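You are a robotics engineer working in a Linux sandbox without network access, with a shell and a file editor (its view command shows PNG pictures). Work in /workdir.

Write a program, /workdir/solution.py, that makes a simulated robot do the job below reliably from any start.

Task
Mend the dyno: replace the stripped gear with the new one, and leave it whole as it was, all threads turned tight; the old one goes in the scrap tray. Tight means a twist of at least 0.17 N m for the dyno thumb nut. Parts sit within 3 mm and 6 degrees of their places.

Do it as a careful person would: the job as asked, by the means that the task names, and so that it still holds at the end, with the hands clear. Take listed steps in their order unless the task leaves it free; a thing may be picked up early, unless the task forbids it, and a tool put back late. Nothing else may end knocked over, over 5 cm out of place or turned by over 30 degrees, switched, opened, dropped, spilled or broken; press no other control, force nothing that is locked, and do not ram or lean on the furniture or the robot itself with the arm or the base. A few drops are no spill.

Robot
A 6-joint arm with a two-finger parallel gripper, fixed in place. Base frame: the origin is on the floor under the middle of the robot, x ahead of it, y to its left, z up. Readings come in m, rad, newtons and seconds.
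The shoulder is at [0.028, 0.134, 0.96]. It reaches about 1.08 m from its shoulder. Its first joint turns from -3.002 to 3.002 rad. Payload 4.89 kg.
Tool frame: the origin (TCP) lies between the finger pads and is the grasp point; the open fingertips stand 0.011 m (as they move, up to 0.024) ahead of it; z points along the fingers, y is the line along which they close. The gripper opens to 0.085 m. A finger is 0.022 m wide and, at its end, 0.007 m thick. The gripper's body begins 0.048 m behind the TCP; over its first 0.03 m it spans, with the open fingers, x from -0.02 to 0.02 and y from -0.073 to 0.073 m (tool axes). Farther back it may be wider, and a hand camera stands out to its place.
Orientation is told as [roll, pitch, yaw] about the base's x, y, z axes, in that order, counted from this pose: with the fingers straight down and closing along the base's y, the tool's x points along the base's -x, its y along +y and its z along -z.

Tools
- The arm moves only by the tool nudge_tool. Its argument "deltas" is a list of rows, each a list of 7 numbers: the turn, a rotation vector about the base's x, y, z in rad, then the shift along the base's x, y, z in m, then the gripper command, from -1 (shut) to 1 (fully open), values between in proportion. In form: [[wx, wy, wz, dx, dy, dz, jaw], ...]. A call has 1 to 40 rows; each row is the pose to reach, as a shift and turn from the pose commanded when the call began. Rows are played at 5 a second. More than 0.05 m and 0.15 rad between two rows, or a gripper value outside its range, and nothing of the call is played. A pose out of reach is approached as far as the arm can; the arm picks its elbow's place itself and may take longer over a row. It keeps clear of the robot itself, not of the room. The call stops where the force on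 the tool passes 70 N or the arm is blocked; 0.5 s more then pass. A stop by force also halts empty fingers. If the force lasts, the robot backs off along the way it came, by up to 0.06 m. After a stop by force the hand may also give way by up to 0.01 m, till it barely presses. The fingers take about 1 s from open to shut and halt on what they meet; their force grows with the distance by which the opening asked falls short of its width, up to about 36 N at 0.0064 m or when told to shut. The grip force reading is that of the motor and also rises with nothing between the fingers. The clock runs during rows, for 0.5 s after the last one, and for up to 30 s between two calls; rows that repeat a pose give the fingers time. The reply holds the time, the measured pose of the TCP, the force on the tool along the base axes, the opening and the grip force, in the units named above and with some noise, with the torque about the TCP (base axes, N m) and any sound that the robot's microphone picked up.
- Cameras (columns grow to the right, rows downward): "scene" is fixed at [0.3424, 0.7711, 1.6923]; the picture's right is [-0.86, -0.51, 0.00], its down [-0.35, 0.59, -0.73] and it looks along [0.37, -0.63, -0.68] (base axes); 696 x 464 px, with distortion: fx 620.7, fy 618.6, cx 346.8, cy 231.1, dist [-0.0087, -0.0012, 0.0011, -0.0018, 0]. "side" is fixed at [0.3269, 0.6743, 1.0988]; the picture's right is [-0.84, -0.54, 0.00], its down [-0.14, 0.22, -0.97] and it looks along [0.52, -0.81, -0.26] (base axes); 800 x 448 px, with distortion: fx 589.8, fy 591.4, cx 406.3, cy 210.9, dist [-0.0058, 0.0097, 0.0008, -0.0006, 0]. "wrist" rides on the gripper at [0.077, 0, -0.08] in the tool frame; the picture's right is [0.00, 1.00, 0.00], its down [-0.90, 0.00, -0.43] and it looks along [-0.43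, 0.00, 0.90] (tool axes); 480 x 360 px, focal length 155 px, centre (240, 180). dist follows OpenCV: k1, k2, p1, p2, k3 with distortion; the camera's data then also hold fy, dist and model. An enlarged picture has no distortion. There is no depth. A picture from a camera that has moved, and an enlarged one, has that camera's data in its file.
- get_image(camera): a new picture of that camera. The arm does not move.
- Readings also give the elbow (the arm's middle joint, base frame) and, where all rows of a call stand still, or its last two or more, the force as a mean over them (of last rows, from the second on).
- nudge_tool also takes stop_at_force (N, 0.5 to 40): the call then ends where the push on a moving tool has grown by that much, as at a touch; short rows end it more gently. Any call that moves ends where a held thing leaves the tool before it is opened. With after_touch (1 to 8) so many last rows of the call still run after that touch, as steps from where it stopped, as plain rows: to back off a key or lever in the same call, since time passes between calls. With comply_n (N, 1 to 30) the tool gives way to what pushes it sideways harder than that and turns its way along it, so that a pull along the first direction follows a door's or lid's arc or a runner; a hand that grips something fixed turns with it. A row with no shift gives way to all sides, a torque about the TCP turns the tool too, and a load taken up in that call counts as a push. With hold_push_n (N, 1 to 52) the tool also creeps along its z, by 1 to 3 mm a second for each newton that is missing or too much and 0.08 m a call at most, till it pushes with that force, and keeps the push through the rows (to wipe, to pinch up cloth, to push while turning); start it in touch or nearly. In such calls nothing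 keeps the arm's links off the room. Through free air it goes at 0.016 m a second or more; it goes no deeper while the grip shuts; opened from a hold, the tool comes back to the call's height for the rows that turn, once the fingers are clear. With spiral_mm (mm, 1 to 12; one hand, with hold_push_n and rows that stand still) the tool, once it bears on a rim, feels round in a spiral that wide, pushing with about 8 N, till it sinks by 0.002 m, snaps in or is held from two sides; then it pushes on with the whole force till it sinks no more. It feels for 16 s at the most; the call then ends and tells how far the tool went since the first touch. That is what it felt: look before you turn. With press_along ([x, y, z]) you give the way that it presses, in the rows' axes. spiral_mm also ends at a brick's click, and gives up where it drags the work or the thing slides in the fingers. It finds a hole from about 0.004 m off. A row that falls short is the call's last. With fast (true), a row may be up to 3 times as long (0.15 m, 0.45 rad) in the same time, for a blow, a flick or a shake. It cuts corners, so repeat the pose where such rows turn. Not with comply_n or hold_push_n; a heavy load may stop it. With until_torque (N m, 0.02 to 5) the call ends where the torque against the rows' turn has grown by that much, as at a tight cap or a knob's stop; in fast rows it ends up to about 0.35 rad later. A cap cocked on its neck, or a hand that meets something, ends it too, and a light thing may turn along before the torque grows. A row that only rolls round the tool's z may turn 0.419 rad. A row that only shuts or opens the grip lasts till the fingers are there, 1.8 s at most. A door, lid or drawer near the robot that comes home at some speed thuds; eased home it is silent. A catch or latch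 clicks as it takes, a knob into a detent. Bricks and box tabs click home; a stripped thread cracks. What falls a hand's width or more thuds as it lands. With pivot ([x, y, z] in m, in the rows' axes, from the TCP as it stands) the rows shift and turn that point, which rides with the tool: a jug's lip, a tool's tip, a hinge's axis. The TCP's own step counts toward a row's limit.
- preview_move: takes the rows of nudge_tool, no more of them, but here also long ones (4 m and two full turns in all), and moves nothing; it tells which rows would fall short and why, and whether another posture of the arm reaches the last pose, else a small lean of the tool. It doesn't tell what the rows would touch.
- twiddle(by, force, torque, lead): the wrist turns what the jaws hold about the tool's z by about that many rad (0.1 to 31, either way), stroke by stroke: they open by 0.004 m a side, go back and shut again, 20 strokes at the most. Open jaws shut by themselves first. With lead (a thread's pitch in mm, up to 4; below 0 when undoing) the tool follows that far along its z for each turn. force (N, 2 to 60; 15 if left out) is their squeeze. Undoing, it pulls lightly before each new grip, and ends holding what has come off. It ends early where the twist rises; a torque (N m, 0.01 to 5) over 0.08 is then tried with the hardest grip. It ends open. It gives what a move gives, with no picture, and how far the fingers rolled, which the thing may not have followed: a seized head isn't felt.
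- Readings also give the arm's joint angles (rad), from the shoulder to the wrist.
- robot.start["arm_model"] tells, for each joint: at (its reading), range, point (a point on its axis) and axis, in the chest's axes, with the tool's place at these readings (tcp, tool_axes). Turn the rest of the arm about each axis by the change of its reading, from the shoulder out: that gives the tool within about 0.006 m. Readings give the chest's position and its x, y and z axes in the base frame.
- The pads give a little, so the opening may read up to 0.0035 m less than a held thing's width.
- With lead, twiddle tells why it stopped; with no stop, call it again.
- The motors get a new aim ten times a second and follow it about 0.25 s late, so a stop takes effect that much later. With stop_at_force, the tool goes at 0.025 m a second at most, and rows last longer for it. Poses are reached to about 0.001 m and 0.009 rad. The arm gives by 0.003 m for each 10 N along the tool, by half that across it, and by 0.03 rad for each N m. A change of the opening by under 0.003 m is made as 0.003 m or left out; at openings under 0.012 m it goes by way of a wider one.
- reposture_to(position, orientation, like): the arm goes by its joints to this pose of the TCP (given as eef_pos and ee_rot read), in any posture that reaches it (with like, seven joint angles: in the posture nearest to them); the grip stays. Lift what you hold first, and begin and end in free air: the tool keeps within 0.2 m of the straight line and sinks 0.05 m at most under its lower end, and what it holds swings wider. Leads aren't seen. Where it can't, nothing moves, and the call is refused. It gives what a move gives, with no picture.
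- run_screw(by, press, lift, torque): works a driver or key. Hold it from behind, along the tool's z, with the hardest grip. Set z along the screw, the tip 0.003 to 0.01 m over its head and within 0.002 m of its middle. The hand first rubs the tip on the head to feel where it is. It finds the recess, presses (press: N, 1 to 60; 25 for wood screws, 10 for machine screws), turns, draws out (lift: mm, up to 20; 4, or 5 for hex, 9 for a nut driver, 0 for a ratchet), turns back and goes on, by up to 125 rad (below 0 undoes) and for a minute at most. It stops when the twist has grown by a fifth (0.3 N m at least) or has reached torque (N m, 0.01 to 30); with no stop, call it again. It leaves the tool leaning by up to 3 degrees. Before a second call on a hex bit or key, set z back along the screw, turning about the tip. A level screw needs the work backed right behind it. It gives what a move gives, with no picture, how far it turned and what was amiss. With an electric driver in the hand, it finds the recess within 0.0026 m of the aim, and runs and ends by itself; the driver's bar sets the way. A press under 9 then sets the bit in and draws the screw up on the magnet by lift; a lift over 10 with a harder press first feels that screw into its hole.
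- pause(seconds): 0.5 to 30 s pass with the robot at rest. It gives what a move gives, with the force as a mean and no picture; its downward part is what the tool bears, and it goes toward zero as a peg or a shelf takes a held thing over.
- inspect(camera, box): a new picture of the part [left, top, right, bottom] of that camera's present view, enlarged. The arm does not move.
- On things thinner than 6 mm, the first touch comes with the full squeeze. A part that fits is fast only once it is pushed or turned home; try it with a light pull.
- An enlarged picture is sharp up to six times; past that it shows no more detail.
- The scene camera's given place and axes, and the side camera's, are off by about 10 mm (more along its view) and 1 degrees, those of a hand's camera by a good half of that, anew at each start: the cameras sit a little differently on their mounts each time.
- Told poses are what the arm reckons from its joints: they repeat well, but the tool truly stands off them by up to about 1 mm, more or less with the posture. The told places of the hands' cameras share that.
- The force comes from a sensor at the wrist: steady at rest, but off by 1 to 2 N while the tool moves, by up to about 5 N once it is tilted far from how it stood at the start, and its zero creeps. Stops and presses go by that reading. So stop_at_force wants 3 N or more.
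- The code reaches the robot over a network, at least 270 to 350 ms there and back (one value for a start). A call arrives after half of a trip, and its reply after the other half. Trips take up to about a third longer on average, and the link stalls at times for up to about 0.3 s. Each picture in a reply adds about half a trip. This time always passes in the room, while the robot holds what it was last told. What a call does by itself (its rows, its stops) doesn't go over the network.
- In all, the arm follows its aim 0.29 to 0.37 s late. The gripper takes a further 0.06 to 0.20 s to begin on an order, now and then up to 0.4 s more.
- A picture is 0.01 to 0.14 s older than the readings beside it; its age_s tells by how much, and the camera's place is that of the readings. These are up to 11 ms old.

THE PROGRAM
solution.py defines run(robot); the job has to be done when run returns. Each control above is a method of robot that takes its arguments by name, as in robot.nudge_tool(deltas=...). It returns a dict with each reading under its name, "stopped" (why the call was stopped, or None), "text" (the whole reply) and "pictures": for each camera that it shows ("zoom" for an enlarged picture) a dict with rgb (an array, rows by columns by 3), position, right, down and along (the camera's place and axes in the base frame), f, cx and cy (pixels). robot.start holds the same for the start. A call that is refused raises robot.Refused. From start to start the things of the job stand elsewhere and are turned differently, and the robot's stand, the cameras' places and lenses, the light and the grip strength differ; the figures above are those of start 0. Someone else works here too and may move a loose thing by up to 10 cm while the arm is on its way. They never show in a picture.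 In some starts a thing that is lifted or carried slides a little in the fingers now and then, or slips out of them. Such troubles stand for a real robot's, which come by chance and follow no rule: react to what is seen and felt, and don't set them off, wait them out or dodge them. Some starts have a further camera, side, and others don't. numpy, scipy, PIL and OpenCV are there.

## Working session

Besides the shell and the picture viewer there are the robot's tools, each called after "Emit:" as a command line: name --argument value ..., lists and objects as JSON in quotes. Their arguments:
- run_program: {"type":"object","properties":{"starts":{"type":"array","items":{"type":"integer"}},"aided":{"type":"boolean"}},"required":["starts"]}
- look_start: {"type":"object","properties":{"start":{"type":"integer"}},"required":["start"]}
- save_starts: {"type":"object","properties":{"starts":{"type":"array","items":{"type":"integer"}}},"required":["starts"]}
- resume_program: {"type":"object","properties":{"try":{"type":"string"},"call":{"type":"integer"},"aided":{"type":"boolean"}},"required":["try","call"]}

Start 0 reads:
time: 0.0
eef_pos: [0.4996, 0.2439, 1.0437]
ee_rot: [0.0, 0.0, 0.0]
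wrist_force: [0.0, 0.0, 0.0]
torque: [0.0, 0.0, 0.0]
gripper_width: 0.0851
finger_force: 0.1
joint angles: [0.236, 0.012, 0.0, 1.815, 1.826, 1.571, 0.236]
elbow: [0.0633, 0.0079, 1.3849]
chest position: [-0.0, -0.0, 0.9599]
chest axes: [[1.0, 0.0, 0.0], [0.0, 1.0, 0.0], [0.0, 0.0, 1.0]]
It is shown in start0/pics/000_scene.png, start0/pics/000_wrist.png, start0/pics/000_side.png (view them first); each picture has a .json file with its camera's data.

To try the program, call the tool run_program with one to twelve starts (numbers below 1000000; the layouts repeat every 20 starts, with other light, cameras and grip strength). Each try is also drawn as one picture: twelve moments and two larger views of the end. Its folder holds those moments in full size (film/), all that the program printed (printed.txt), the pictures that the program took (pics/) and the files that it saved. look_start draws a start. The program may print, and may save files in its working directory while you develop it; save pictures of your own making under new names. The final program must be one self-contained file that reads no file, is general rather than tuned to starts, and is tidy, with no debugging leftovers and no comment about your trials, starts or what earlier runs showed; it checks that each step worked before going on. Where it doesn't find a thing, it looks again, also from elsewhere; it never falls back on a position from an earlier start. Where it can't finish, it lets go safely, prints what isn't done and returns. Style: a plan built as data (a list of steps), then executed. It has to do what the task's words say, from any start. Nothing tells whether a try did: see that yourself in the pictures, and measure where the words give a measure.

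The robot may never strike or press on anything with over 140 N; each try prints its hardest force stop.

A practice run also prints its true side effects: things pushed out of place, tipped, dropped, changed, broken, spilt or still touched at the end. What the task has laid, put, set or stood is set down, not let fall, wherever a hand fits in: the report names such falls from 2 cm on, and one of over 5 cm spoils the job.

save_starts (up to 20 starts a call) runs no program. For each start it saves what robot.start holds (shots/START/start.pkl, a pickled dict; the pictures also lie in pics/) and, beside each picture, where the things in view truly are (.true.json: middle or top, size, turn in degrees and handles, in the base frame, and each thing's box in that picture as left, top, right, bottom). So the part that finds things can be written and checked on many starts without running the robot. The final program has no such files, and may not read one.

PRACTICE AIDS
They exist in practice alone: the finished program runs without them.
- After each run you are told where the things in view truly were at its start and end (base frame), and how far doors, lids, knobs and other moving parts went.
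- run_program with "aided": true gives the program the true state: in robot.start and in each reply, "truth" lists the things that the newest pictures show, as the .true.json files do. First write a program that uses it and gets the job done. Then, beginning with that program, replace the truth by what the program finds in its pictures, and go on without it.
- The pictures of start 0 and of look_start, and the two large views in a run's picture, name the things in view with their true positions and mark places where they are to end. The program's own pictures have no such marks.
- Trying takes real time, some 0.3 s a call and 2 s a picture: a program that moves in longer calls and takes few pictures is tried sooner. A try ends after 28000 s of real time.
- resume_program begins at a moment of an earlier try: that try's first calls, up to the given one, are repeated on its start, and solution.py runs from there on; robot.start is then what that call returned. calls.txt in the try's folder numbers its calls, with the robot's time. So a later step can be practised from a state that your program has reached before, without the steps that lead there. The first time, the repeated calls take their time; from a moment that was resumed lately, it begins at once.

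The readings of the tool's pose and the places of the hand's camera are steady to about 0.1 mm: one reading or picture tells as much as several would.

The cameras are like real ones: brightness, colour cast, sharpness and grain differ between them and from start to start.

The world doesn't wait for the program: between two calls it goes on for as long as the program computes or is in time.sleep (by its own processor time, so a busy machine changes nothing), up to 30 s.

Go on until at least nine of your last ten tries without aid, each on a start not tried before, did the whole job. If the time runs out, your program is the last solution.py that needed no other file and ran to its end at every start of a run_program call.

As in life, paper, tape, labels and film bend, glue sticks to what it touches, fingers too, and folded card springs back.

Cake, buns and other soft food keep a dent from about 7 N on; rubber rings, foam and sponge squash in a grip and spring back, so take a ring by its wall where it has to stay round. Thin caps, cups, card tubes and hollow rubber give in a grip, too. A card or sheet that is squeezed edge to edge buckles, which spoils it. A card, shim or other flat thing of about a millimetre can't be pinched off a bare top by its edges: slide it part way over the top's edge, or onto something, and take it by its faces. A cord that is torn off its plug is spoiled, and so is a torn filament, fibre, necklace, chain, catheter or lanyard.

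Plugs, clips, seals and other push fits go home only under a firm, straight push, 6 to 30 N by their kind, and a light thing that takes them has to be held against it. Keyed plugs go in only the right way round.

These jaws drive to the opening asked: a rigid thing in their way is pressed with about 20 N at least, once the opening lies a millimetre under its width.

```bash
cd /workdir; ls -laR . | head -50; for f in start0/pics/*.json; do echo $f; cat $f; echo; done; nproc; free -g; python3 -c "import cv2, numpy, scipy; print(cv2.__version__, numpy.__version__, scipy.__version__)"; pip list 2>/dev/null
```

```text
.:
total 16
drwxr-xr-x  4 agent agent 4096 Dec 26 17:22 .
drwxr-xr-x 22 root  root  4096 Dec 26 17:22 ..
drwxr-xr-x  2 agent agent 4096 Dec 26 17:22 pics
drwxr-xr-x  3 agent agent 4096 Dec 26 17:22 start0

./pics:
total 8
drwxr-xr-x 2 agent agent 4096 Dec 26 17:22 .
drwxr-xr-x 4 agent agent 4096 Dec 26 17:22 ..

./start0:
total 12
drwxr-xr-x 3 agent agent 4096 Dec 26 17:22 .
drwxr-xr-x 4 agent agent 4096 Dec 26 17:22 ..
drwxr-xr-x 2 agent agent 4096 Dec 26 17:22 pics

./start0/pics:
total 1232
drwxr-xr-x 2 agent agent   4096 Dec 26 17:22 .
drwxr-xr-x 3 agent agent   4096 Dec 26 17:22 ..
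-rw-r--r-- 1 agent agent    276 Jan  1  1970 000_scene.json
-rw-r--r-- 1 agent agent 444473 Jan  1  1970 000_scene.png
-rw-r--r-- 1 agent agent    278 Jan  1  1970 000_side.json
-rw-r--r-- 1 agent agent 496547 Jan  1  1970 000_side.png
-rw-r--r-- 1 agent agent    195 Jan  1  1970 000_wrist.json
-rw-r--r-- 1 agent agent 293221 Jan  1  1970 000_wrist.png
start0/pics/000_scene.json
{"position": [0.3424, 0.7711, 1.6923], "right": [-0.86, -0.5104, 0.0], "down": [-0.3495, 0.5888, -0.7288], "along": [0.372, -0.6267, -0.6847], "f": 620.7, "cx": 346.8, "cy": 231.1, "fy": 618.6, "dist": [-0.0087, -0.0012, 0.0011, -0.0018, 0], "model": "radial", "age_s": 0.017}
start0/pics/000_side.json
{"position": [0.3269, 0.6743, 1.0988], "right": [-0.8416, -0.5402, 0.0], "down": [-0.1385, 0.2157, -0.9666], "along": [0.5221, -0.8134, -0.2563], "f": 589.8, "cx": 406.3, "cy": 210.9, "fy": 591.4, "dist": [-0.0058, 0.0097, 0.0008, -0.0006, 0], "model": "radial", "age_s": 0.021}
start0/pics/000_wrist.json
{"position": [0.4219, 0.2435, 1.1231], "right": [0.0014, 1.0, 0.0016], "down": [0.9027, -0.0019, 0.4305], "along": [0.4305, 0.0009, -0.9027], "f": 155.1, "cx": 240.0, "cy": 180.0, "age_s": 0.046}
2
               total        used        free      shared  buff/cache   available
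Mem:               3           0           3           0           0           3
Swap:              0           0           0
4.12.0 2.3.5 1.16.1
```

View /workdir/start0/pics/000_scene.png

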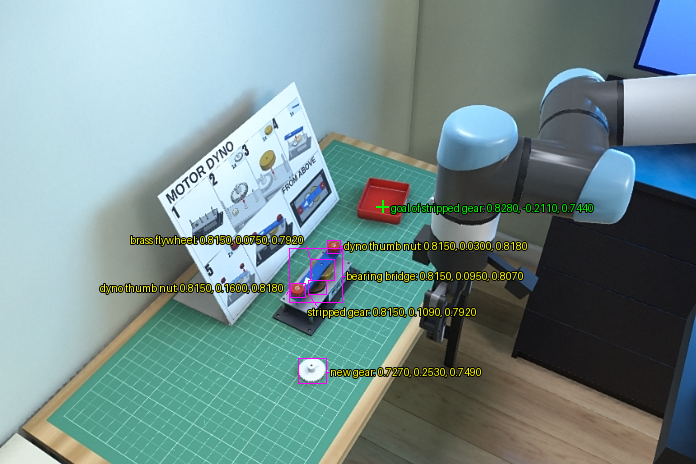

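View /workdir/start0/pics/000_wrist.png

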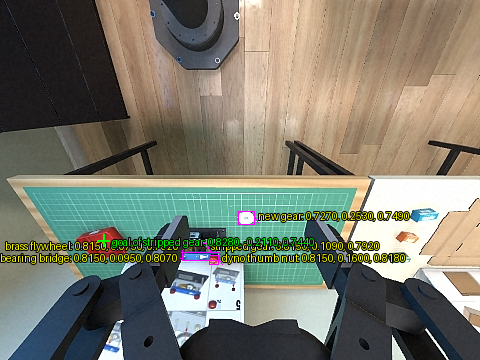

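View /workdir/start0/pics/000_side.png

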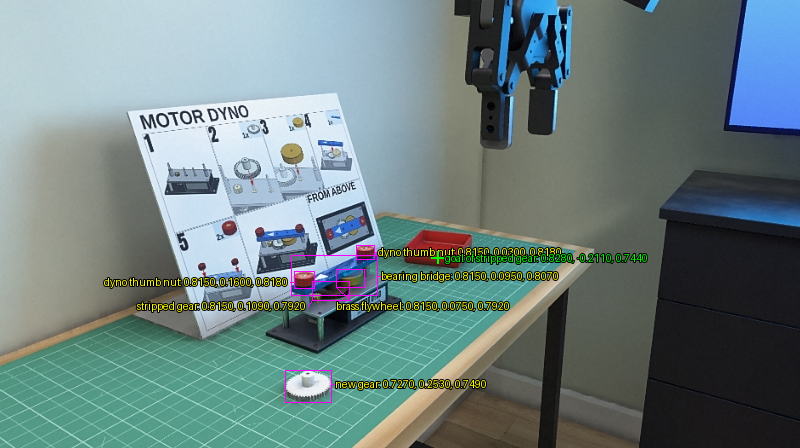

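Emit:
save_starts --starts '[0,1,2,3,4,5,6,7,8,9,10,11,12,13,14,15,16,17,18,19]'

```text
shots/0: start.pkl, pics/000_scene.true.json, pics/000_wrist.true.json, pics/000_side.true.json
shots/1: start.pkl, pics/000_scene.true.json, pics/000_wrist.true.json, pics/000_side.true.json
shots/2: start.pkl, pics/000_scene.true.json, pics/000_wrist.true.json, pics/000_side.true.json
shots/3: start.pkl, pics/000_scene.true.json, pics/000_wrist.true.json, pics/000_side.true.json
shots/4: start.pkl, pics/000_scene.true.json, pics/000_wrist.true.json, pics/000_side.true.json
shots/5: start.pkl, pics/000_scene.true.json, pics/000_wrist.true.json, pics/000_side.true.json
shots/6: start.pkl, pics/000_scene.true.json, pics/000_wrist.true.json, pics/000_side.true.json
shots/7: start.pkl, pics/000_scene.true.json, pics/000_wrist.true.json, pics/000_side.true.json
shots/8: start.pkl, pics/000_scene.true.json, pics/000_wrist.true.json, pics/000_side.true.json
shots/9: start.pkl, pics/000_scene.true.json, pics/000_wrist.true.json, pics/000_side.true.json
shots/10: start.pkl, pics/000_scene.true.json, pics/000_wrist.true.json, pics/000_side.true.json
shots/11: start.pkl, pics/000_scene.true.json, pics/000_wrist.true.json, pics/000_side.true.json
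shots/12: start.pkl, pics/000_scene.true.json, pics/000_wrist.true.json, pics/000_side.true.json
shots/13: start.pkl, pics/000_scene.true.json, pics/000_wrist.true.json, pics/000_side.true.json
shots/14: start.pkl, pics/000_scene.true.json, pics/000_wrist.true.json, pics/000_side.true.json
shots/15: start.pkl, pics/000_scene.true.json, pics/000_wrist.true.json, pics/000_side.true.json
shots/16: start.pkl, pics/000_scene.true.json, pics/000_wrist.true.json, pics/000_side.true.json
shots/17: start.pkl, pics/000_scene.true.json, pics/000_wrist.true.json, pics/000_side.true.json
shots/18: start.pkl, pics/000_scene.true.json, pics/000_wrist.true.json, pics/000_side.true.json
shots/19: start.pkl, pics/000_scene.true.json, pics/000_wrist.true.json, pics/000_side.true.json
```

```bash
cd /workdir; ls -R shots/0; cat shots/0/pics/000_scene.true.json; echo; python3 -c "
import pickle
d=pickle.load(open('shots/0/start.pkl','rb'))
for k,v in d.items():
    if k=='pictures':
        for c,p in v.items(): print(c,{a:(b if a!='rgb' else b.shape) for a,b in p.items()})
    else: print(k,v)
"
```

```text
shots/0:
pics
start.pkl

shots/0/pics:
000_scene.json
000_scene.png
000_scene.true.json
000_side.json
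000_side.png
000_side.true.json
000_wrist.json
000_wrist.png
000_wrist.true.json
{"time_s": 0.0, "things": [{"name": "new gear", "centre": [0.727, 0.253, 0.749], "size": [0.046, 0.046, 0.019], "yaw": 157.0, "tilt": 0, "foot_top_z": [0.74, 0.759], "box": [298, 358, 326, 383]}, {"name": "brass flywheel", "centre": [0.815, 0.075, 0.792], "size": [0.047, 0.047, 0.019], "yaw": -90.0, "tilt": 0, "foot_top_z": [0.783, 0.802], "box": [310, 259, 334, 280]}, {"name": "bearing bridge", "centre": [0.815, 0.095, 0.807], "size": [0.154, 0.024, 0.008], "yaw": -90.0, "tilt": 0, "foot_top_z": [0.803, 0.811], "box": [289, 248, 342, 302]}, {"name": "dyno thumb nut", "centre": [0.815, 0.16, 0.818], "size": [0.025, 0.025, 0.013], "yaw": -90.0, "tilt": 0, "foot_top_z": [0.811, 0.824], "box": [290, 283, 305, 297]}, {"name": "dyno thumb nut", "centre": [0.815, 0.03, 0.818], "size": [0.025, 0.025, 0.013], "yaw": -90.0, "tilt": 0, "foot_top_z": [0.811, 0.824], "box": [327, 240, 340, 253]}, {"name": "stripped gear", "centre": [0.815, 0.109, 0.792], "size": [0.046, 0.046, 0.019], "yaw": -90.0, "tilt": 0, "foot_top_z": [0.783, 0.802], "box": [308, 280, 326, 294]}, {"name": "scrap tray inside", "top": [0.828, -0.211, 0.744], "size": [0.11, 0.09], "yaw": -75.0}]}
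stopped None
text time: 0.0
eef_pos: [0.4996, 0.2439, 1.0437]
ee_rot: [0.0, 0.0, 0.0]
wrist_force: [0.0, 0.0, 0.0]
torque: [0.0, 0.0, 0.0]
gripper_width: 0.0851
finger_force: 0.1
joint angles: [0.236, 0.012, 0.0, 1.815, 1.826, 1.571, 0.236]
elbow: [0.0633, 0.0079, 1.3849]
chest position: [-0.0, -0.0, 0.9599]
chest axes: [[1.0, 0.0, 0.0], [0.0, 1.0, 0.0], [0.0, 0.0, 1.0]]
time 0.0
eef_pos [0.4996, 0.2439, 1.0437]
ee_rot [0.0, 0.0, 0.0]
wrist_force [0.0, 0.0, 0.0]
torque [0.0, 0.0, 0.0]
gripper_width 0.0851
finger_force 0.1
joint angles [0.236, 0.012, 0.0, 1.815, 1.826, 1.571, 0.236]
elbow [0.0633, 0.0079, 1.3849]
chest position [-0.0, -0.0, 0.9599]
chest axes [[1.0, 0.0, 0.0], [0.0, 1.0, 0.0], [0.0, 0.0, 1.0]]
scene {'position': array([0.3424, 0.7711, 1.6923]), 'right': array([-0.86  , -0.5104,  0.    ]), 'down': array([-0.3495,  0.5888, -0.7288]), 'along': array([ 0.372 , -0.6267, -0.6847]), 'f': 620.7, 'cx': 346.8, 'cy': 231.1, 'fy': 618.6, 'dist': array([-0.0087, -0.0012,  0.0011, -0.0018,  0.    ]), 'model': 'radial', 'age_s': 0.017, 'rgb': (464, 696, 3)}
wrist {'position': array([0.4219, 0.2435, 1.1231]), 'right': array([0.0014, 1.    , 0.0016]), 'down': array([ 0.9027, -0.0019,  0.4305]), 'along': array([ 4.305e-01,  9.000e-04, -9.027e-01]), 'f': 155.1, 'cx': 240.0, 'cy': 180.0, 'age_s': 0.046, 'rgb': (360, 480, 3)}
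side {'position': array([0.3269, 0.6743, 1.0988]), 'right': array([-0.8416, -0.5402,  0.    ]), 'down': array([-0.1385,  0.2157, -0.9666]), 'along': array([ 0.5221, -0.8134, -0.2563]), 'f': 589.8, 'cx': 406.3, 'cy': 210.9, 'fy': 591.4, 'dist': array([-0.0058,  0.0097,  0.0008, -0.0006,  0.    ]), 'model': 'radial', 'age_s': 0.021, 'rgb': (448, 800, 3)}
arm_model {'at': [0.23632, 0.01222, 0.0, 1.81444, 1.82649, 1.57097, 0.23632], 'range': [[-2.96706, 2.96706], [-1.65806, 1.95477], [0.0, 0.0], [0.03491, 2.86234], [-1.15192, 4.76475], [-2.96706, 2.96706], [-3.05433, 3.05433]], 'point': [[0.06, 0.0, 0.0], [0.0277, 0.1342, 0.0], [0.0277, 0.1342, 0.0], [0.0634, 0.008, 0.425], [0.4321, 0.0968, 0.3258], [0.4024, 0.2203, 0.3258], [0.4996, 0.2437, 0.2257]], 'axis': [[0.0, 0.0, 1.0], [-0.2341, 0.9722, 0.0], [0.0, 0.0, 0.0], [-0.2341, 0.9722, 0.0], [0.2341, -0.9722, 0.0], [-0.9722, -0.2341, 0.0002], [-0.0002, -0.0002, -1.0]], 'slides': [False, False, False, False, False, False, False], 'tcp': [0.4995, 0.2437, 0.0837], 'tool_axes': [[-1.0, -0.0001, 0.0002], [-0.0001, 1.0, -0.0002], [-0.0002, -0.0002, -1.0]]}
```

```bash
cd /workdir; python3 -c "
import pickle,json,glob
import numpy as np
for s in range(20):
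    d=pickle.load(open(f'shots/{s}/start.pkl','rb'))
    print(s,d['eef_pos'],d['ee_rot'],[(c,p['rgb'].shape[:2],np.round(p['position'],2).tolist(),p['f']) for c,p in d['pictures'].items()])
    seen={}
    for f in glob.glob(f'shots/{s}/pics/*.true.json'):
        t=json.load(open(f))
        if s==1: print(t)
"
```

```text
0 [0.4996, 0.2439, 1.0437] [0.0, 0.0, 0.0] [('scene', (464, 696), [0.34, 0.77, 1.69], 620.7), ('wrist', (360, 480), [0.42, 0.24, 1.12], 155.1), ('side', (448, 800), [0.33, 0.67, 1.1], 589.8)]
1 [0.4925, 0.0542, 1.1161] [0.0, 0.0, 0.0] [('scene', (464, 696), [0.4, 0.5, 1.55], 513.9), ('wrist', (360, 480), [0.42, 0.05, 1.2], 155.1), ('side', (448, 800), [-0.17, 0.89, 1.1], 623.2)]
{'time_s': 0.0, 'things': [{'name': 'new gear', 'centre': [0.588, 0.292, 0.749], 'size': [0.046, 0.046, 0.019], 'yaw': -166.0, 'tilt': 0, 'foot_top_z': [0.74, 0.759], 'box': [309, 160, 326, 176]}, {'name': 'brass flywheel', 'centre': [0.715, 0.075, 0.792], 'size': [0.047, 0.047, 0.019], 'yaw': -90.0, 'tilt': 0, 'foot_top_z': [0.783, 0.802], 'box': [238, 205, 254, 219]}, {'name': 'bearing bridge', 'centre': [0.715, 0.095, 0.807], 'size': [0.154, 0.024, 0.008], 'yaw': -90.0, 'tilt': 0, 'foot_top_z': [0.803, 0.811], 'box': [227, 210, 279, 219]}, {'name': 'dyno thumb nut', 'centre': [0.715, 0.16, 0.818], 'size': [0.025, 0.025, 0.013], 'yaw': -90.0, 'tilt': 0, 'foot_top_z': [0.811, 0.824], 'box': [270, 213, 279, 222]}, {'name': 'dyno thumb nut', 'centre': [0.715, 0.03, 0.818], 'size': [0.025, 0.025, 0.013], 'yaw': -90.0, 'tilt': 0, 'foot_top_z': [0.811, 0.824], 'box': [227, 212, 235, 221]}, {'name': 'stripped gear', 'centre': [0.715, 0.109, 0.792], 'size': [0.046, 0.046, 0.019], 'yaw': -90.0, 'tilt': 0, 'foot_top_z': [0.783, 0.802], 'box': [251, 203, 265, 211]}, {'name': 'scrap tray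 inside', 'top': [0.666, -0.158, 0.744], 'size': [0.11, 0.09], 'yaw': -86.0}]}
{'time_s': 0.0, 'things': [{'name': 'new gear', 'centre': [0.588, 0.292, 0.749], 'size': [0.046, 0.046, 0.019], 'yaw': -166.0, 'tilt': 0, 'foot_top_z': [0.74, 0.759], 'box': [306, 318, 337, 336]}, {'name': 'brass flywheel', 'centre': [0.715, 0.075, 0.792], 'size': [0.047, 0.047, 0.019], 'yaw': -90.0, 'tilt': 0, 'foot_top_z': [0.783, 0.802], 'box': [358, 254, 379, 265]}, {'name': 'bearing bridge', 'centre': [0.715, 0.095, 0.807], 'size': [0.154, 0.024, 0.008], 'yaw': -90.0, 'tilt': 0, 'foot_top_z': [0.803, 0.811], 'box': [324, 245, 392, 265]}, {'name': 'dyno thumb nut', 'centre': [0.715, 0.16, 0.818], 'size': [0.025, 0.025, 0.013], 'yaw': -90.0, 'tilt': 0, 'foot_top_z': [0.811, 0.824], 'box': [326, 249, 340, 259]}, {'name': 'dyno thumb nut', 'centre': [0.715, 0.03, 0.818], 'size': [0.025, 0.025, 0.013], 'yaw': -90.0, 'tilt': 0, 'foot_top_z': [0.811, 0.824], 'box': [377, 238, 390, 247]}, {'name': 'stripped gear', 'centre': [0.715, 0.109, 0.792], 'size': [0.046, 0.046, 0.019], 'yaw': -90.0, 'tilt': 0, 'foot_top_z': [0.783, 0.802], 'box': [341, 258, 367, 271]}, {'name': 'scrap tray inside', 'top': [0.666, -0.158, 0.744], 'size': [0.11, 0.09], 'yaw': -86.0}]}
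{'time_s': 0.0, 'things': [{'name': 'new gear', 'centre': [0.588, 0.292, 0.749], 'size': [0.046, 0.046, 0.019], 'yaw': -166.0, 'tilt': 0, 'foot_top_z': [0.74, 0.759], 'box': [283, 367, 315, 399]}, {'name': 'brass flywheel', 'centre': [0.715, 0.075, 0.792], 'size': [0.047, 0.047, 0.019], 'yaw': -90.0, 'tilt': 0, 'foot_top_z': [0.783, 0.802], 'box': [285, 222, 312, 248]}, {'name': 'bearing bridge', 'centre': [0.715, 0.095, 0.807], 'size': [0.154, 0.024, 0.008], 'yaw': -90.0, 'tilt': 0, 'foot_top_z': [0.803, 0.811], 'box': [263, 209, 320, 276]}, {'name': 'dyno thumb nut', 'centre': [0.715, 0.16, 0.818], 'size': [0.025, 0.025, 0.013], 'yaw': -90.0, 'tilt': 0, 'foot_top_z': [0.811, 0.824], 'box': [264, 255, 280, 271]}, {'name': 'dyno thumb nut', 'centre': [0.715, 0.03, 0.818], 'size': [0.025, 0.025, 0.013], 'yaw': -90.0, 'tilt': 0, 'foot_top_z': [0.811, 0.824], 'box': [303, 202, 318, 216]}, {'name': 'stripped gear', 'centre': [0.715, 0.109, 0.792], 'size': [0.046, 0.046, 0.019], 'yaw': -90.0, 'tilt': 0, 'foot_top_z': [0.783, 0.802], 'box': [275, 243, 303, 263]}, {'name': 'scrap tray inside', 'top': [0.666, -0.158, 0.744], 'size': [0.11, 0.09], 'yaw': -86.0}]}
2 [0.4953, 0.0935, 1.0981] [0.0, 0.002, 0.0] [('scene', (464, 696), [0.33, 0.71, 1.33], 620.7), ('wrist', (360, 480), [0.42, 0.09, 1.18], 155.1), ('side', (448, 800), [0.27, -0.42, 1.21], 560.7)]
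3 [0.436, -0.147, 1.0785] [0.0, 0.001, 0.002] [('scene', (464, 696), [0.49, -0.57, 1.37], 571.0), ('wrist', (360, 480), [0.36, -0.15, 1.16], 155.1), ('side', (448, 800), [0.26, 0.7, 1.06], 623.2)]
4 [0.535, 0.1075, 1.1022] [0.0, 0.0, 0.0] [('scene', (464, 696), [0.26, -0.37, 1.61], 554.1), ('wrist', (360, 480), [0.46, 0.11, 1.18], 155.1), ('side', (448, 800), [0.2, 0.75, 1.12], 589.8)]
5 [0.4839, 0.1164, 1.0901] [0.0, 0.0, 0.0] [('scene', (464, 696), [0.47, -0.57, 1.42], 511.0), ('wrist', (360, 480), [0.41, 0.12, 1.17], 155.1), ('side', (448, 800), [0.19, 0.51, 1.16], 622.5)]
6 [0.5722, 0.0491, 1.0256] [0.0, 0.002, -0.001] [('scene', (464, 696), [0.03, -0.77, 1.53], 620.7), ('wrist', (360, 480), [0.5, 0.05, 1.11], 155.1), ('side', (448, 800), [0.15, 0.91, 1.34], 623.2)]
7 [0.4514, 0.4358, 1.109] [-0.002, 0.0, 0.002] [('scene', (464, 696), [-0.05, -0.69, 1.52], 620.7), ('wrist', (360, 480), [0.37, 0.44, 1.19], 155.1), ('side', (448, 800), [0.51, -0.69, 1.25], 549.9)]
8 [0.6337, 0.0993, 1.0853] [0.0, -0.002, -0.002] [('scene', (464, 696), [0.31, -0.36, 1.55], 549.6), ('wrist', (360, 480), [0.56, 0.1, 1.16], 155.1), ('side', (448, 800), [-0.01, 0.92, 1.26], 623.2)]
9 [0.4249, -0.0934, 1.0726] [0.0, 0.002, 0.0] [('scene', (464, 696), [0.52, 0.68, 1.42], 535.1), ('wrist', (360, 480), [0.35, -0.09, 1.15], 155.1), ('side', (448, 800), [-0.0, 0.94, 1.17], 623.2)]
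10 [0.5581, 0.0513, 1.0539] [0.0, 0.0, 0.0] [('scene', (464, 696), [0.41, -0.69, 1.33], 514.3), ('wrist', (360, 480), [0.48, 0.05, 1.13], 155.1), ('side', (448, 800), [0.28, 0.64, 1.11], 623.2)]
11 [0.5754, 0.2447, 1.0242] [0.0, 0.0, -0.002] [('scene', (464, 696), [0.47, -0.61, 1.4], 465.7), ('wrist', (360, 480), [0.5, 0.25, 1.1], 155.1), ('side', (448, 800), [0.21, 0.64, 1.13], 623.2)]
12 [0.5343, 0.2393, 1.0419] [0.0, 0.0, 0.002] [('scene', (464, 696), [0.4, -0.57, 1.34], 597.5), ('wrist', (360, 480), [0.46, 0.24, 1.12], 155.1), ('side', (448, 800), [0.11, 0.7, 1.05], 623.2)]
13 [0.5352, 0.166, 1.031] [0.0, 0.0, 0.0] [('scene', (464, 696), [0.28, -0.6, 1.43], 569.3), ('wrist', (360, 480), [0.46, 0.17, 1.11], 155.1), ('side', (448, 800), [-0.24, 0.69, 1.31], 623.2)]
14 [0.4751, -0.3025, 1.1016] [0.0, 0.0, 0.0] [('scene', (464, 696), [0.13, 0.64, 1.8], 620.7), ('wrist', (360, 480), [0.4, -0.3, 1.18], 155.1), ('side', (448, 800), [0.16, 0.67, 1.11], 623.2)]
15 [0.5309, 0.1824, 1.0844] [0.0, 0.0, 0.0] [('scene', (464, 696), [0.34, -0.37, 1.57], 505.6), ('wrist', (360, 480), [0.45, 0.18, 1.16], 155.1), ('side', (448, 800), [0.13, 0.74, 1.16], 623.2)]
16 [0.5261, -0.3132, 1.0387] [0.0, 0.0, 0.0] [('scene', (464, 696), [0.09, 0.69, 1.58], 620.7), ('wrist', (360, 480), [0.45, -0.31, 1.12], 155.1), ('side', (448, 800), [0.13, -0.55, 1.19], 587.4)]
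17 [0.4855, 0.3444, 1.0451] [0.0, 0.002, -0.002] [('scene', (464, 696), [0.26, -0.68, 1.6], 620.7), ('wrist', (360, 480), [0.41, 0.35, 1.12], 155.1), ('side', (448, 800), [0.24, 0.77, 1.24], 623.2)]
18 [0.5638, 0.002, 1.0381] [0.0, 0.0, 0.0] [('scene', (464, 696), [0.35, 0.45, 1.43], 595.5), ('wrist', (360, 480), [0.49, 0.0, 1.12], 155.1), ('side', (448, 800), [0.15, 0.92, 1.12], 623.2)]
19 [0.5604, 0.0266, 1.089] [0.0, -0.002, 0.0] [('scene', (464, 696), [0.1, 0.8, 1.66], 620.7), ('wrist', (360, 480), [0.48, 0.03, 1.17], 155.1), ('side', (448, 800), [0.09, -0.46, 1.12], 579.0)]
```

```bash
cd /workdir; mkdir -p dev; python3 -c "
import pickle,json,glob
import numpy as np, cv2
for s in range(20):
    seen={}
    for f in sorted(glob.glob(f'shots/{s}/pics/*.true.json')):
        t=json.load(open(f))
        for th in t['things']:
            seen[(th['name'],tuple(th.get('centre',th.get('top'))))]=th
    print(s)
    for k,th in sorted(seen.items()): print('   ',k,th['size'],th['yaw'],th.get('foot_top_z'))
for cam in ['scene','side','wrist']:
  for h in range(2):
    ims=[]
    for s in range(10*h,10*h+10):
        d=pickle.load(open(f'shots/{s}/start.pkl','rb'))
        im=d['pictures'][cam]['rgb'][:,:,::-1].copy()
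        cv2.putText(im,str(s),(5,25),0,1,(0,255,255),2)
        ims.append(im)
    ims+= [ims[0]*0]*2
    cv2.imwrite(f'dev/m_{cam}{h}.jpg',np.vstack([np.hstack(ims[i*3:i*3+3]) for i in range(4)]))
"
```

```text
0
    ('bearing bridge', (0.815, 0.095, 0.807)) [0.154, 0.024, 0.008] -90.0 [0.803, 0.811]
    ('brass flywheel', (0.815, 0.075, 0.792)) [0.047, 0.047, 0.019] -90.0 [0.783, 0.802]
    ('dyno thumb nut', (0.815, 0.03, 0.818)) [0.025, 0.025, 0.013] -90.0 [0.811, 0.824]
    ('dyno thumb nut', (0.815, 0.16, 0.818)) [0.025, 0.025, 0.013] -90.0 [0.811, 0.824]
    ('new gear', (0.727, 0.253, 0.749)) [0.046, 0.046, 0.019] 157.0 [0.74, 0.759]
    ('scrap tray inside', (0.828, -0.211, 0.744)) [0.11, 0.09] -75.0 None
    ('stripped gear', (0.815, 0.109, 0.792)) [0.046, 0.046, 0.019] -90.0 [0.783, 0.802]
1
    ('bearing bridge', (0.715, 0.095, 0.807)) [0.154, 0.024, 0.008] -90.0 [0.803, 0.811]
    ('brass flywheel', (0.715, 0.075, 0.792)) [0.047, 0.047, 0.019] -90.0 [0.783, 0.802]
    ('dyno thumb nut', (0.715, 0.03, 0.818)) [0.025, 0.025, 0.013] -90.0 [0.811, 0.824]
    ('dyno thumb nut', (0.715, 0.16, 0.818)) [0.025, 0.025, 0.013] -90.0 [0.811, 0.824]
    ('new gear', (0.588, 0.292, 0.749)) [0.046, 0.046, 0.019] -166.0 [0.74, 0.759]
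    ('scrap tray inside', (0.666, -0.158, 0.744)) [0.11, 0.09] -86.0 None
    ('stripped gear', (0.715, 0.109, 0.792)) [0.046, 0.046, 0.019] -90.0 [0.783, 0.802]
2
    ('bearing bridge', (0.815, 0.195, 0.807)) [0.154, 0.024, 0.008] -90.0 [0.803, 0.811]
    ('brass flywheel', (0.815, 0.175, 0.792)) [0.047, 0.047, 0.019] -90.0 [0.783, 0.802]
    ('dyno thumb nut', (0.815, 0.13, 0.818)) [0.025, 0.025, 0.013] -90.0 [0.811, 0.824]
    ('dyno thumb nut', (0.815, 0.26, 0.818)) [0.025, 0.025, 0.013] -90.0 [0.811, 0.824]
    ('new gear', (0.805, 0.364, 0.749)) [0.046, 0.046, 0.019] 130.0 [0.74, 0.759]
    ('scrap tray inside', (0.762, -0.013, 0.744)) [0.11, 0.09] -127.0 None
    ('stripped gear', (0.815, 0.209, 0.792)) [0.046, 0.046, 0.019] -90.0 [0.783, 0.802]
3
    ('bearing bridge', (0.815, 0.145, 0.807)) [0.154, 0.024, 0.008] -90.0 [0.803, 0.811]
    ('brass flywheel', (0.815, 0.125, 0.792)) [0.047, 0.047, 0.019] -90.0 [0.783, 0.802]
    ('dyno thumb nut', (0.815, 0.08, 0.818)) [0.025, 0.025, 0.013] -90.0 [0.811, 0.824]
    ('dyno thumb nut', (0.815, 0.21, 0.818)) [0.025, 0.025, 0.013] -90.0 [0.811, 0.824]
    ('new gear', (0.7, 0.233, 0.749)) [0.046, 0.046, 0.019] -179.0 [0.74, 0.759]
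    ('scrap tray inside', (0.777, -0.056, 0.744)) [0.11, 0.09] -130.0 None
    ('stripped gear', (0.815, 0.159, 0.792)) [0.046, 0.046, 0.019] -90.0 [0.783, 0.802]
4
    ('bearing bridge', (0.715, 0.095, 0.807)) [0.154, 0.024, 0.008] -90.0 [0.803, 0.811]
    ('brass flywheel', (0.715, 0.075, 0.792)) [0.047, 0.047, 0.019] -90.0 [0.783, 0.802]
    ('dyno leaflet', (0.88, 0.097, 0.883)) [0.42, 0.145, 0.287] -96.0 [0.74, 1.027]
    ('dyno thumb nut', (0.715, 0.03, 0.818)) [0.025, 0.025, 0.013] -90.0 [0.811, 0.824]
    ('dyno thumb nut', (0.715, 0.16, 0.818)) [0.025, 0.025, 0.013] -90.0 [0.811, 0.824]
    ('new gear', (0.554, 0.294, 0.749)) [0.046, 0.046, 0.019] 145.0 [0.74, 0.759]
    ('scrap tray inside', (0.696, -0.226, 0.744)) [0.11, 0.09] -94.0 None
    ('stripped gear', (0.715, 0.109, 0.792)) [0.046, 0.046, 0.019] -90.0 [0.783, 0.802]
5
    ('bearing bridge', (0.765, -0.005, 0.807)) [0.154, 0.024, 0.008] -90.0 [0.803, 0.811]
    ('brass flywheel', (0.765, -0.025, 0.792)) [0.047, 0.047, 0.019] -90.0 [0.783, 0.802]
    ('dyno thumb nut', (0.765, -0.07, 0.818)) [0.025, 0.025, 0.013] -90.0 [0.811, 0.824]
    ('dyno thumb nut', (0.765, 0.06, 0.818)) [0.025, 0.025, 0.013] -90.0 [0.811, 0.824]
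    ('new gear', (0.732, 0.17, 0.749)) [0.046, 0.046, 0.019] 151.0 [0.74, 0.759]
    ('scrap tray inside', (0.697, -0.209, 0.744)) [0.11, 0.09] -94.0 None
    ('stripped gear', (0.765, 0.009, 0.792)) [0.046, 0.046, 0.019] -90.0 [0.783, 0.802]
6
    ('bearing bridge', (0.765, 0.045, 0.807)) [0.154, 0.024, 0.008] -90.0 [0.803, 0.811]
    ('brass flywheel', (0.765, 0.025, 0.792)) [0.047, 0.047, 0.019] -90.0 [0.783, 0.802]
    ('dyno leaflet', (0.922, 0.049, 0.883)) [0.42, 0.145, 0.287] -92.0 [0.74, 1.027]
    ('dyno thumb nut', (0.765, -0.02, 0.818)) [0.025, 0.025, 0.013] -90.0 [0.811, 0.824]
    ('dyno thumb nut', (0.765, 0.11, 0.818)) [0.025, 0.025, 0.013] -90.0 [0.811, 0.824]
    ('new gear', (0.756, 0.211, 0.749)) [0.046, 0.046, 0.019] -87.0 [0.74, 0.759]
    ('scrap tray', (0.687, -0.23, 0.754)) [0.12, 0.1, 0.028] -108.0 [0.74, 0.768]
    ('scrap tray inside', (0.687, -0.23, 0.744)) [0.11, 0.09] -108.0 None
    ('stripped gear', (0.765, 0.059, 0.792)) [0.046, 0.046, 0.019] -90.0 [0.783, 0.802]
7
    ('bearing bridge', (0.815, 0.095, 0.807)) [0.154, 0.024, 0.008] -90.0 [0.803, 0.811]
    ('brass flywheel', (0.815, 0.075, 0.792)) [0.047, 0.047, 0.019] -90.0 [0.783, 0.802]
    ('dyno thumb nut', (0.815, 0.03, 0.818)) [0.025, 0.025, 0.013] -90.0 [0.811, 0.824]
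    ('dyno thumb nut', (0.815, 0.16, 0.818)) [0.025, 0.025, 0.013] -90.0 [0.811, 0.824]
    ('new gear', (0.814, -0.033, 0.749)) [0.046, 0.046, 0.019] 155.0 [0.74, 0.759]
    ('scrap tray inside', (0.785, -0.16, 0.744)) [0.11, 0.09] -65.0 None
    ('stripped gear', (0.815, 0.109, 0.792)) [0.046, 0.046, 0.019] -90.0 [0.783, 0.802]
8
    ('bearing bridge', (0.765, 0.145, 0.807)) [0.154, 0.024, 0.008] -90.0 [0.803, 0.811]
    ('brass flywheel', (0.765, 0.125, 0.792)) [0.047, 0.047, 0.019] -90.0 [0.783, 0.802]
    ('dyno leaflet', (0.939, 0.131, 0.883)) [0.42, 0.145, 0.287] -93.0 [0.74, 1.027]
    ('dyno thumb nut', (0.765, 0.08, 0.818)) [0.025, 0.025, 0.013] -90.0 [0.811, 0.824]
    ('dyno thumb nut', (0.765, 0.21, 0.818)) [0.025, 0.025, 0.013] -90.0 [0.811, 0.824]
    ('new gear', (0.793, 0.306, 0.749)) [0.046, 0.046, 0.019] 62.0 [0.74, 0.759]
    ('scrap tray inside', (0.728, -0.194, 0.744)) [0.11, 0.09] -79.0 None
    ('stripped gear', (0.765, 0.159, 0.792)) [0.046, 0.046, 0.019] -90.0 [0.783, 0.802]
9
    ('bearing bridge', (0.815, 0.095, 0.807)) [0.154, 0.024, 0.008] -90.0 [0.803, 0.811]
    ('brass flywheel', (0.815, 0.075, 0.792)) [0.047, 0.047, 0.019] -90.0 [0.783, 0.802]
    ('dyno thumb nut', (0.815, 0.03, 0.818)) [0.025, 0.025, 0.013] -90.0 [0.811, 0.824]
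    ('dyno thumb nut', (0.815, 0.16, 0.818)) [0.025, 0.025, 0.013] -90.0 [0.811, 0.824]
    ('new gear', (0.76, 0.308, 0.749)) [0.046, 0.046, 0.019] 71.0 [0.74, 0.759]
    ('scrap tray inside', (0.929, -0.22, 0.744)) [0.11, 0.09] -115.0 None
    ('stripped gear', (0.815, 0.109, 0.792)) [0.046, 0.046, 0.019] -90.0 [0.783, 0.802]
10
    ('bearing bridge', (0.765, 0.045, 0.807)) [0.154, 0.024, 0.008] -90.0 [0.803, 0.811]
    ('brass flywheel', (0.765, 0.025, 0.792)) [0.047, 0.047, 0.019] -90.0 [0.783, 0.802]
    ('dyno leaflet', (0.916, 0.066, 0.883)) [0.42, 0.145, 0.287] -91.0 [0.74, 1.027]
    ('dyno thumb nut', (0.765, -0.02, 0.818)) [0.025, 0.025, 0.013] -90.0 [0.811, 0.824]
    ('dyno thumb nut', (0.765, 0.11, 0.818)) [0.025, 0.025, 0.013] -90.0 [0.811, 0.824]
    ('new gear', (0.776, 0.233, 0.749)) [0.046, 0.046, 0.019] -63.0 [0.74, 0.759]
    ('scrap tray inside', (0.791, -0.276, 0.744)) [0.11, 0.09] -72.0 None
    ('stripped gear', (0.765, 0.059, 0.792)) [0.046, 0.046, 0.019] -90.0 [0.783, 0.802]
11
    ('bearing bridge', (0.715, 0.095, 0.807)) [0.154, 0.024, 0.008] -90.0 [0.803, 0.811]
    ('brass flywheel', (0.715, 0.075, 0.792)) [0.047, 0.047, 0.019] -90.0 [0.783, 0.802]
    ('dyno leaflet', (0.893, 0.01, 0.883)) [0.42, 0.145, 0.287] -86.0 [0.74, 1.027]
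    ('dyno thumb nut', (0.715, 0.03, 0.818)) [0.025, 0.025, 0.013] -90.0 [0.811, 0.824]
    ('dyno thumb nut', (0.715, 0.16, 0.818)) [0.025, 0.025, 0.013] -90.0 [0.811, 0.824]
    ('new gear', (0.646, 0.258, 0.749)) [0.046, 0.046, 0.019] 65.0 [0.74, 0.759]
    ('scrap tray inside', (0.648, -0.206, 0.744)) [0.11, 0.09] -114.0 None
    ('stripped gear', (0.715, 0.109, 0.792)) [0.046, 0.046, 0.019] -90.0 [0.783, 0.802]
12
    ('bearing bridge', (0.765, 0.145, 0.807)) [0.154, 0.024, 0.008] -90.0 [0.803, 0.811]
    ('brass flywheel', (0.765, 0.125, 0.792)) [0.047, 0.047, 0.019] -90.0 [0.783, 0.802]
    ('dyno thumb nut', (0.765, 0.08, 0.818)) [0.025, 0.025, 0.013] -90.0 [0.811, 0.824]
    ('dyno thumb nut', (0.765, 0.21, 0.818)) [0.025, 0.025, 0.013] -90.0 [0.811, 0.824]
    ('new gear', (0.636, 0.153, 0.749)) [0.046, 0.046, 0.019] -49.0 [0.74, 0.759]
    ('scrap tray inside', (0.844, -0.098, 0.744)) [0.11, 0.09] -88.0 None
    ('stripped gear', (0.765, 0.159, 0.792)) [0.046, 0.046, 0.019] -90.0 [0.783, 0.802]
13
    ('bearing bridge', (0.715, 0.095, 0.807)) [0.154, 0.024, 0.008] -90.0 [0.803, 0.811]
    ('brass flywheel', (0.715, 0.075, 0.792)) [0.047, 0.047, 0.019] -90.0 [0.783, 0.802]
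    ('dyno leaflet', (0.894, 0.08, 0.883)) [0.42, 0.145, 0.287] -88.0 [0.74, 1.027]
    ('dyno thumb nut', (0.715, 0.03, 0.818)) [0.025, 0.025, 0.013] -90.0 [0.811, 0.824]
    ('dyno thumb nut', (0.715, 0.16, 0.818)) [0.025, 0.025, 0.013] -90.0 [0.811, 0.824]
    ('new gear', (0.599, 0.125, 0.749)) [0.046, 0.046, 0.019] 141.0 [0.74, 0.759]
    ('scrap tray inside', (0.768, -0.231, 0.744)) [0.11, 0.09] -102.0 None
    ('stripped gear', (0.715, 0.109, 0.792)) [0.046, 0.046, 0.019] -90.0 [0.783, 0.802]
14
    ('bearing bridge', (0.765, 0.095, 0.807)) [0.154, 0.024, 0.008] -90.0 [0.803, 0.811]
    ('brass flywheel', (0.765, 0.075, 0.792)) [0.047, 0.047, 0.019] -90.0 [0.783, 0.802]
    ('dyno thumb nut', (0.765, 0.03, 0.818)) [0.025, 0.025, 0.013] -90.0 [0.811, 0.824]
    ('dyno thumb nut', (0.765, 0.16, 0.818)) [0.025, 0.025, 0.013] -90.0 [0.811, 0.824]
    ('new gear', (0.809, 0.308, 0.749)) [0.046, 0.046, 0.019] 83.0 [0.74, 0.759]
    ('scrap tray inside', (0.686, -0.091, 0.744)) [0.11, 0.09] -88.0 None
    ('stripped gear', (0.765, 0.109, 0.792)) [0.046, 0.046, 0.019] -90.0 [0.783, 0.802]
15
    ('bearing bridge', (0.765, 0.195, 0.807)) [0.154, 0.024, 0.008] -90.0 [0.803, 0.811]
    ('brass flywheel', (0.765, 0.175, 0.792)) [0.047, 0.047, 0.019] -90.0 [0.783, 0.802]
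    ('dyno leaflet', (0.907, 0.253, 0.883)) [0.42, 0.145, 0.287] -86.0 [0.74, 1.027]
    ('dyno thumb nut', (0.765, 0.13, 0.818)) [0.025, 0.025, 0.013] -90.0 [0.811, 0.824]
    ('dyno thumb nut', (0.765, 0.26, 0.818)) [0.025, 0.025, 0.013] -90.0 [0.811, 0.824]
    ('new gear', (0.627, 0.348, 0.749)) [0.046, 0.046, 0.019] 49.0 [0.74, 0.759]
    ('scrap tray inside', (0.711, -0.123, 0.744)) [0.11, 0.09] -62.0 None
    ('stripped gear', (0.765, 0.209, 0.792)) [0.046, 0.046, 0.019] -90.0 [0.783, 0.802]
16
    ('bearing bridge', (0.765, 0.045, 0.807)) [0.154, 0.024, 0.008] -90.0 [0.803, 0.811]
    ('brass flywheel', (0.765, 0.025, 0.792)) [0.047, 0.047, 0.019] -90.0 [0.783, 0.802]
    ('dyno thumb nut', (0.765, -0.02, 0.818)) [0.025, 0.025, 0.013] -90.0 [0.811, 0.824]
    ('dyno thumb nut', (0.765, 0.11, 0.818)) [0.025, 0.025, 0.013] -90.0 [0.811, 0.824]
    ('new gear', (0.702, 0.207, 0.749)) [0.046, 0.046, 0.019] 91.0 [0.74, 0.759]
    ('scrap tray', (0.663, -0.159, 0.754)) [0.12, 0.1, 0.028] -117.0 [0.74, 0.768]
    ('scrap tray inside', (0.663, -0.159, 0.744)) [0.11, 0.09] -117.0 None
    ('stripped gear', (0.765, 0.059, 0.792)) [0.046, 0.046, 0.019] -90.0 [0.783, 0.802]
17
    ('bearing bridge', (0.665, 0.195, 0.807)) [0.154, 0.024, 0.008] -90.0 [0.803, 0.811]
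    ('brass flywheel', (0.665, 0.175, 0.792)) [0.047, 0.047, 0.019] -90.0 [0.783, 0.802]
    ('dyno leaflet', (0.861, 0.19, 0.883)) [0.42, 0.145, 0.287] -90.0 [0.74, 1.027]
    ('dyno thumb nut', (0.665, 0.13, 0.818)) [0.025, 0.025, 0.013] -90.0 [0.811, 0.824]
    ('dyno thumb nut', (0.665, 0.26, 0.818)) [0.025, 0.025, 0.013] -90.0 [0.811, 0.824]
    ('new gear', (0.707, 0.378, 0.749)) [0.046, 0.046, 0.019] 13.0 [0.74, 0.759]
    ('scrap tray inside', (0.684, -0.022, 0.744)) [0.11, 0.09] -57.0 None
    ('stripped gear', (0.665, 0.209, 0.792)) [0.046, 0.046, 0.019] -90.0 [0.783, 0.802]
18
    ('bearing bridge', (0.815, -0.005, 0.807)) [0.154, 0.024, 0.008] -90.0 [0.803, 0.811]
    ('brass flywheel', (0.815, -0.025, 0.792)) [0.047, 0.047, 0.019] -90.0 [0.783, 0.802]
    ('dyno thumb nut', (0.815, -0.07, 0.818)) [0.025, 0.025, 0.013] -90.0 [0.811, 0.824]
    ('dyno thumb nut', (0.815, 0.06, 0.818)) [0.025, 0.025, 0.013] -90.0 [0.811, 0.824]
    ('new gear', (0.821, 0.235, 0.749)) [0.046, 0.046, 0.019] -6.0 [0.74, 0.759]
    ('scrap tray inside', (0.809, -0.318, 0.744)) [0.11, 0.09] -128.0 None
    ('stripped gear', (0.815, 0.009, 0.792)) [0.046, 0.046, 0.019] -90.0 [0.783, 0.802]
19
    ('bearing bridge', (0.665, 0.145, 0.807)) [0.154, 0.024, 0.008] -90.0 [0.803, 0.811]
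    ('brass flywheel', (0.665, 0.125, 0.792)) [0.047, 0.047, 0.019] -90.0 [0.783, 0.802]
    ('dyno leaflet', (0.822, 0.182, 0.883)) [0.42, 0.145, 0.287] -85.0 [0.74, 1.027]
    ('dyno thumb nut', (0.665, 0.08, 0.818)) [0.025, 0.025, 0.013] -90.0 [0.811, 0.824]
    ('dyno thumb nut', (0.665, 0.21, 0.818)) [0.025, 0.025, 0.013] -90.0 [0.811, 0.824]
    ('new gear', (0.667, 0.3, 0.749)) [0.046, 0.046, 0.019] 10.0 [0.74, 0.759]
    ('scrap tray', (0.613, -0.048, 0.754)) [0.12, 0.1, 0.028] -131.0 [0.74, 0.768]
    ('scrap tray inside', (0.613, -0.048, 0.744)) [0.11, 0.09] -131.0 None
    ('stripped gear', (0.665, 0.159, 0.792)) [0.046, 0.046, 0.019] -90.0 [0.783, 0.802]
```

View /workdir/dev/m_scene0.jpg

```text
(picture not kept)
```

View /workdir/dev/m_scene1.jpg

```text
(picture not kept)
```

```bash
cd /workdir; cat > solution.py <<'EOF'
import numpy as np, pickle
from scipy.spatial.transform import Rotation as Rot
def proj(p,X):
    d=np.array(X)-np.array(p['position'])
    z=d@np.array(p['along'])
    return p['cx']+p['f']*(d@np.array(p['right']))/z, p['cy']+p['f']*(d@np.array(p['down']))/z
def run(robot):
    s=robot.start
    print(s.keys(), s.get('truth'))
    print(dir(robot))
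    side=s['pictures']['side']
    for box in ([120,80,390,350],[130,100,260,230],[230,90,370,220],[160,200,300,340],[280,170,380,270],[250,230,400,360],[275,360,345,415]):
        r=robot.inspect(camera='side',box=box)
        print(r['text']); print({k:({a:(b if a!='rgb' else b.shape) for a,b in v.items()}) for k,v in r['pictures'].items()})
    pos=np.array(s['eef_pos'])
    def go(t):
        nonlocal pos
        d=np.array(t)-pos
        n=int(np.ceil(np.linalg.norm(d)/0.03))
        rows=[[0,0,0,*(d*(i+1)/n),1] for i in range(n)]
        r=robot.nudge_tool(deltas=[[float(x) for x in q] for q in rows])
        pos=np.array(t)
        print(r['text'], r['pictures'].keys())
        return r
    go([0.78,0.095,1.0])
    r=robot.get_image(camera='wrist')
    go([0.80,0.095,0.87])
    r=robot.get_image(camera='wrist')
    p=r['pictures']['wrist']
    u,v=proj(p,[0.815,0.095,0.81])
    r=robot.inspect(camera='wrist',box=[int(u-100),int(v-75),int(u+100),int(v+75)])
    print({k:({a:(b if a!='rgb' else b.shape) for a,b in v.items()}) for k,v in r['pictures'].items()})
    r=robot.inspect(camera='wrist',box=[int(u-40),int(v-30),int(u+40),int(v+30)])
    print({k:({a:(b if a!='rgb' else b.shape) for a,b in v.items()}) for k,v in r['pictures'].items()})
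    r=robot.inspect(camera='wrist',box=[int(u+30),int(v-30),int(u+110),int(v+30)])
    r=robot.inspect(camera='wrist',box=[0,0,480,360])
    print({k:({a:(b if a!='rgb' else b.shape) for a,b in v.items()}) for k,v in r['pictures'].items()})
EOF
```

```text
(no output)
```

Emit:
run_program --starts '[0]' --aided true

```text
start 0: the program ran to its end; ended at 13 s after 15 calls; force stops 0; side effects: none; picture: runs/002_start0/film.png
truly, at the start (base frame, m): new gear middle [0.727, 0.253, 0.749], turned 157.0 degrees; brass flywheel middle [0.815, 0.075, 0.792], turned -90.0 degrees; bearing bridge middle [0.815, 0.095, 0.807], turned -90.0 degrees; dyno thumb nut middle [0.815, 0.16, 0.818], turned -90.0 degrees; dyno thumb nut middle [0.815, 0.03, 0.818], turned -90.0 degrees; stripped gear middle [0.815, 0.109, 0.792], turned -90.0 degrees; scrap tray inside top [0.828, -0.211, 0.744], turned -75.0 degrees
truly, at the end (base frame, m): new gear middle [0.727, 0.253, 0.749], turned 157.0 degrees; brass flywheel middle [0.815, 0.075, 0.792], turned -90.0 degrees; bearing bridge middle [0.815, 0.095, 0.807], turned -90.0 degrees; dyno thumb nut middle [0.815, 0.16, 0.818], turned -90.0 degrees; dyno thumb nut middle [0.815, 0.03, 0.818], turned -90.0 degrees; stripped gear middle [0.815, 0.109, 0.792], turned -90.0 degrees; scrap tray inside top [0.828, -0.211, 0.744], turned -75.0 degrees; dyno leaflet middle [0.992, 0.038, 0.883], turned -88.0 degrees; scrap tray middle [0.828, -0.211, 0.754], turned -75.0 degrees
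416, -0.5402,  0.    ]), 'down': array([-0.1385,  0.2157, -0.9666]), 'along': array([ 0.5221, -0.8134, -0.2563]), 'f': 2648.3, 'cx': 742.5, 'cy': 183.3, 'age_s': 0.016, 'rgb': (448, 800, 3)}}
3.46 times; it has an f, cx and cy of its own
{'zoom': {'position': array([0.3269, 0.6743, 1.0988]), 'right': array([-0.8416, -0.5402,  0.    ]), 'down': array([-0.1385,  0.2157, -0.9666]), 'along': array([ 0.5221, -0.8134, -0.2563]), 'f': 2038.4, 'cx': 680.8, 'cy': -65.9, 'age_s': 0.041, 'rgb': (448, 800, 3)}}
8.17 times; it has an f, cx and cy of its own
{'zoom': {'position': array([0.3269, 0.6743, 1.0988]), 'right': array([-0.8416, -0.5402,  0.    ]), 'down': array([-0.1385,  0.2157, -0.9666]), 'along': array([ 0.5221, -0.8134, -0.2563]), 'f': 4816.2, 'cx': 1185.8, 'cy': -1213.5, 'age_s': 0.045, 'rgb': (448, 800, 3)}}
time: 7.5
eef_pos: [0.7801, 0.0948, 0.9997]
ee_rot: [0.0, 0.002, 0.0]
wrist_force: [-0.1, 0.3, 0.4]
torque: [-0.06, -0.01, 0.0]
gripper_width: 0.0851
finger_force: 0.1
joint angles: [-0.054, 0.571, 0.0, 1.194, 1.763, 1.571, -0.054]
elbow: [0.29, -0.006, 1.3181]
joints allow a turn about the tool's z of: [2.967, -2.967]
chest position: [0.0001, -0.0, 0.9599]
chest axes: [[1.0, -0.0001, 0.0], [0.0001, 1.0, 0.0], [0.0, 0.0, 1.0]] dict_keys([])
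time: 10.1
eef_pos: [0.7998, 0.0953, 0.8699]
ee_rot: [0.0, 0.002, 0.0]
wrist_force: [0.0, -0.1, 0.5]
torque: [0.01, -0.02, 0.0]
gripper_width: 0.0851
finger_force: 0.0
joint angles: [-0.052, 0.719, 0.0, 1.295, 2.012, 1.571, -0.052]
elbow: [0.34, -0.0079, 1.2801]
joints allow a turn about the tool's z of: [2.967, -2.967]
chest position: [-0.0, -0.0, 0.9599]
chest axes: [[1.0, 0.0, 0.0], [0.0, 1.0, 0.0], [0.0, 0.0, 1.0]] dict_keys([])
{'zoom': {'position': array([0.7222, 0.0948, 0.9495]), 'right': array([8.0e-04, 1.0e+00, 1.8e-03]), 'down': array([ 0.9027, -0.0015,  0.4303]), 'along': array([ 0.4303,  0.0012, -0.9027]), 'f': 372.2, 'cx': 240.0, 'cy': 127.2, 'age_s': 0.025, 'rgb': (360, 480, 3)}}
{'zoom': {'position': array([0.7222, 0.0948, 0.9495]), 'right': array([8.0e-04, 1.0e+00, 1.8e-03]), 'down': array([ 0.9027, -0.0015,  0.4303]), 'along': array([ 0.4303,  0.0012, -0.9027]), 'f': 930.4, 'cx': 240.0, 'cy': 48.0, 'age_s': 0.016, 'rgb': (360, 480, 3)}}
{'zoom': {'position': array([0.7222, 0.0948, 0.9495]), 'right': array([8.0e-04, 1.0e+00, 1.8e-03]), 'down': array([ 0.9027, -0.0015,  0.4303]), 'along': array([ 0.4303,  0.0012, -0.9027]), 'f': 155.1, 'cx': 240.0, 'cy': 180.0, 'age_s': 0.019, 'rgb': (360, 480, 3)}}
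```

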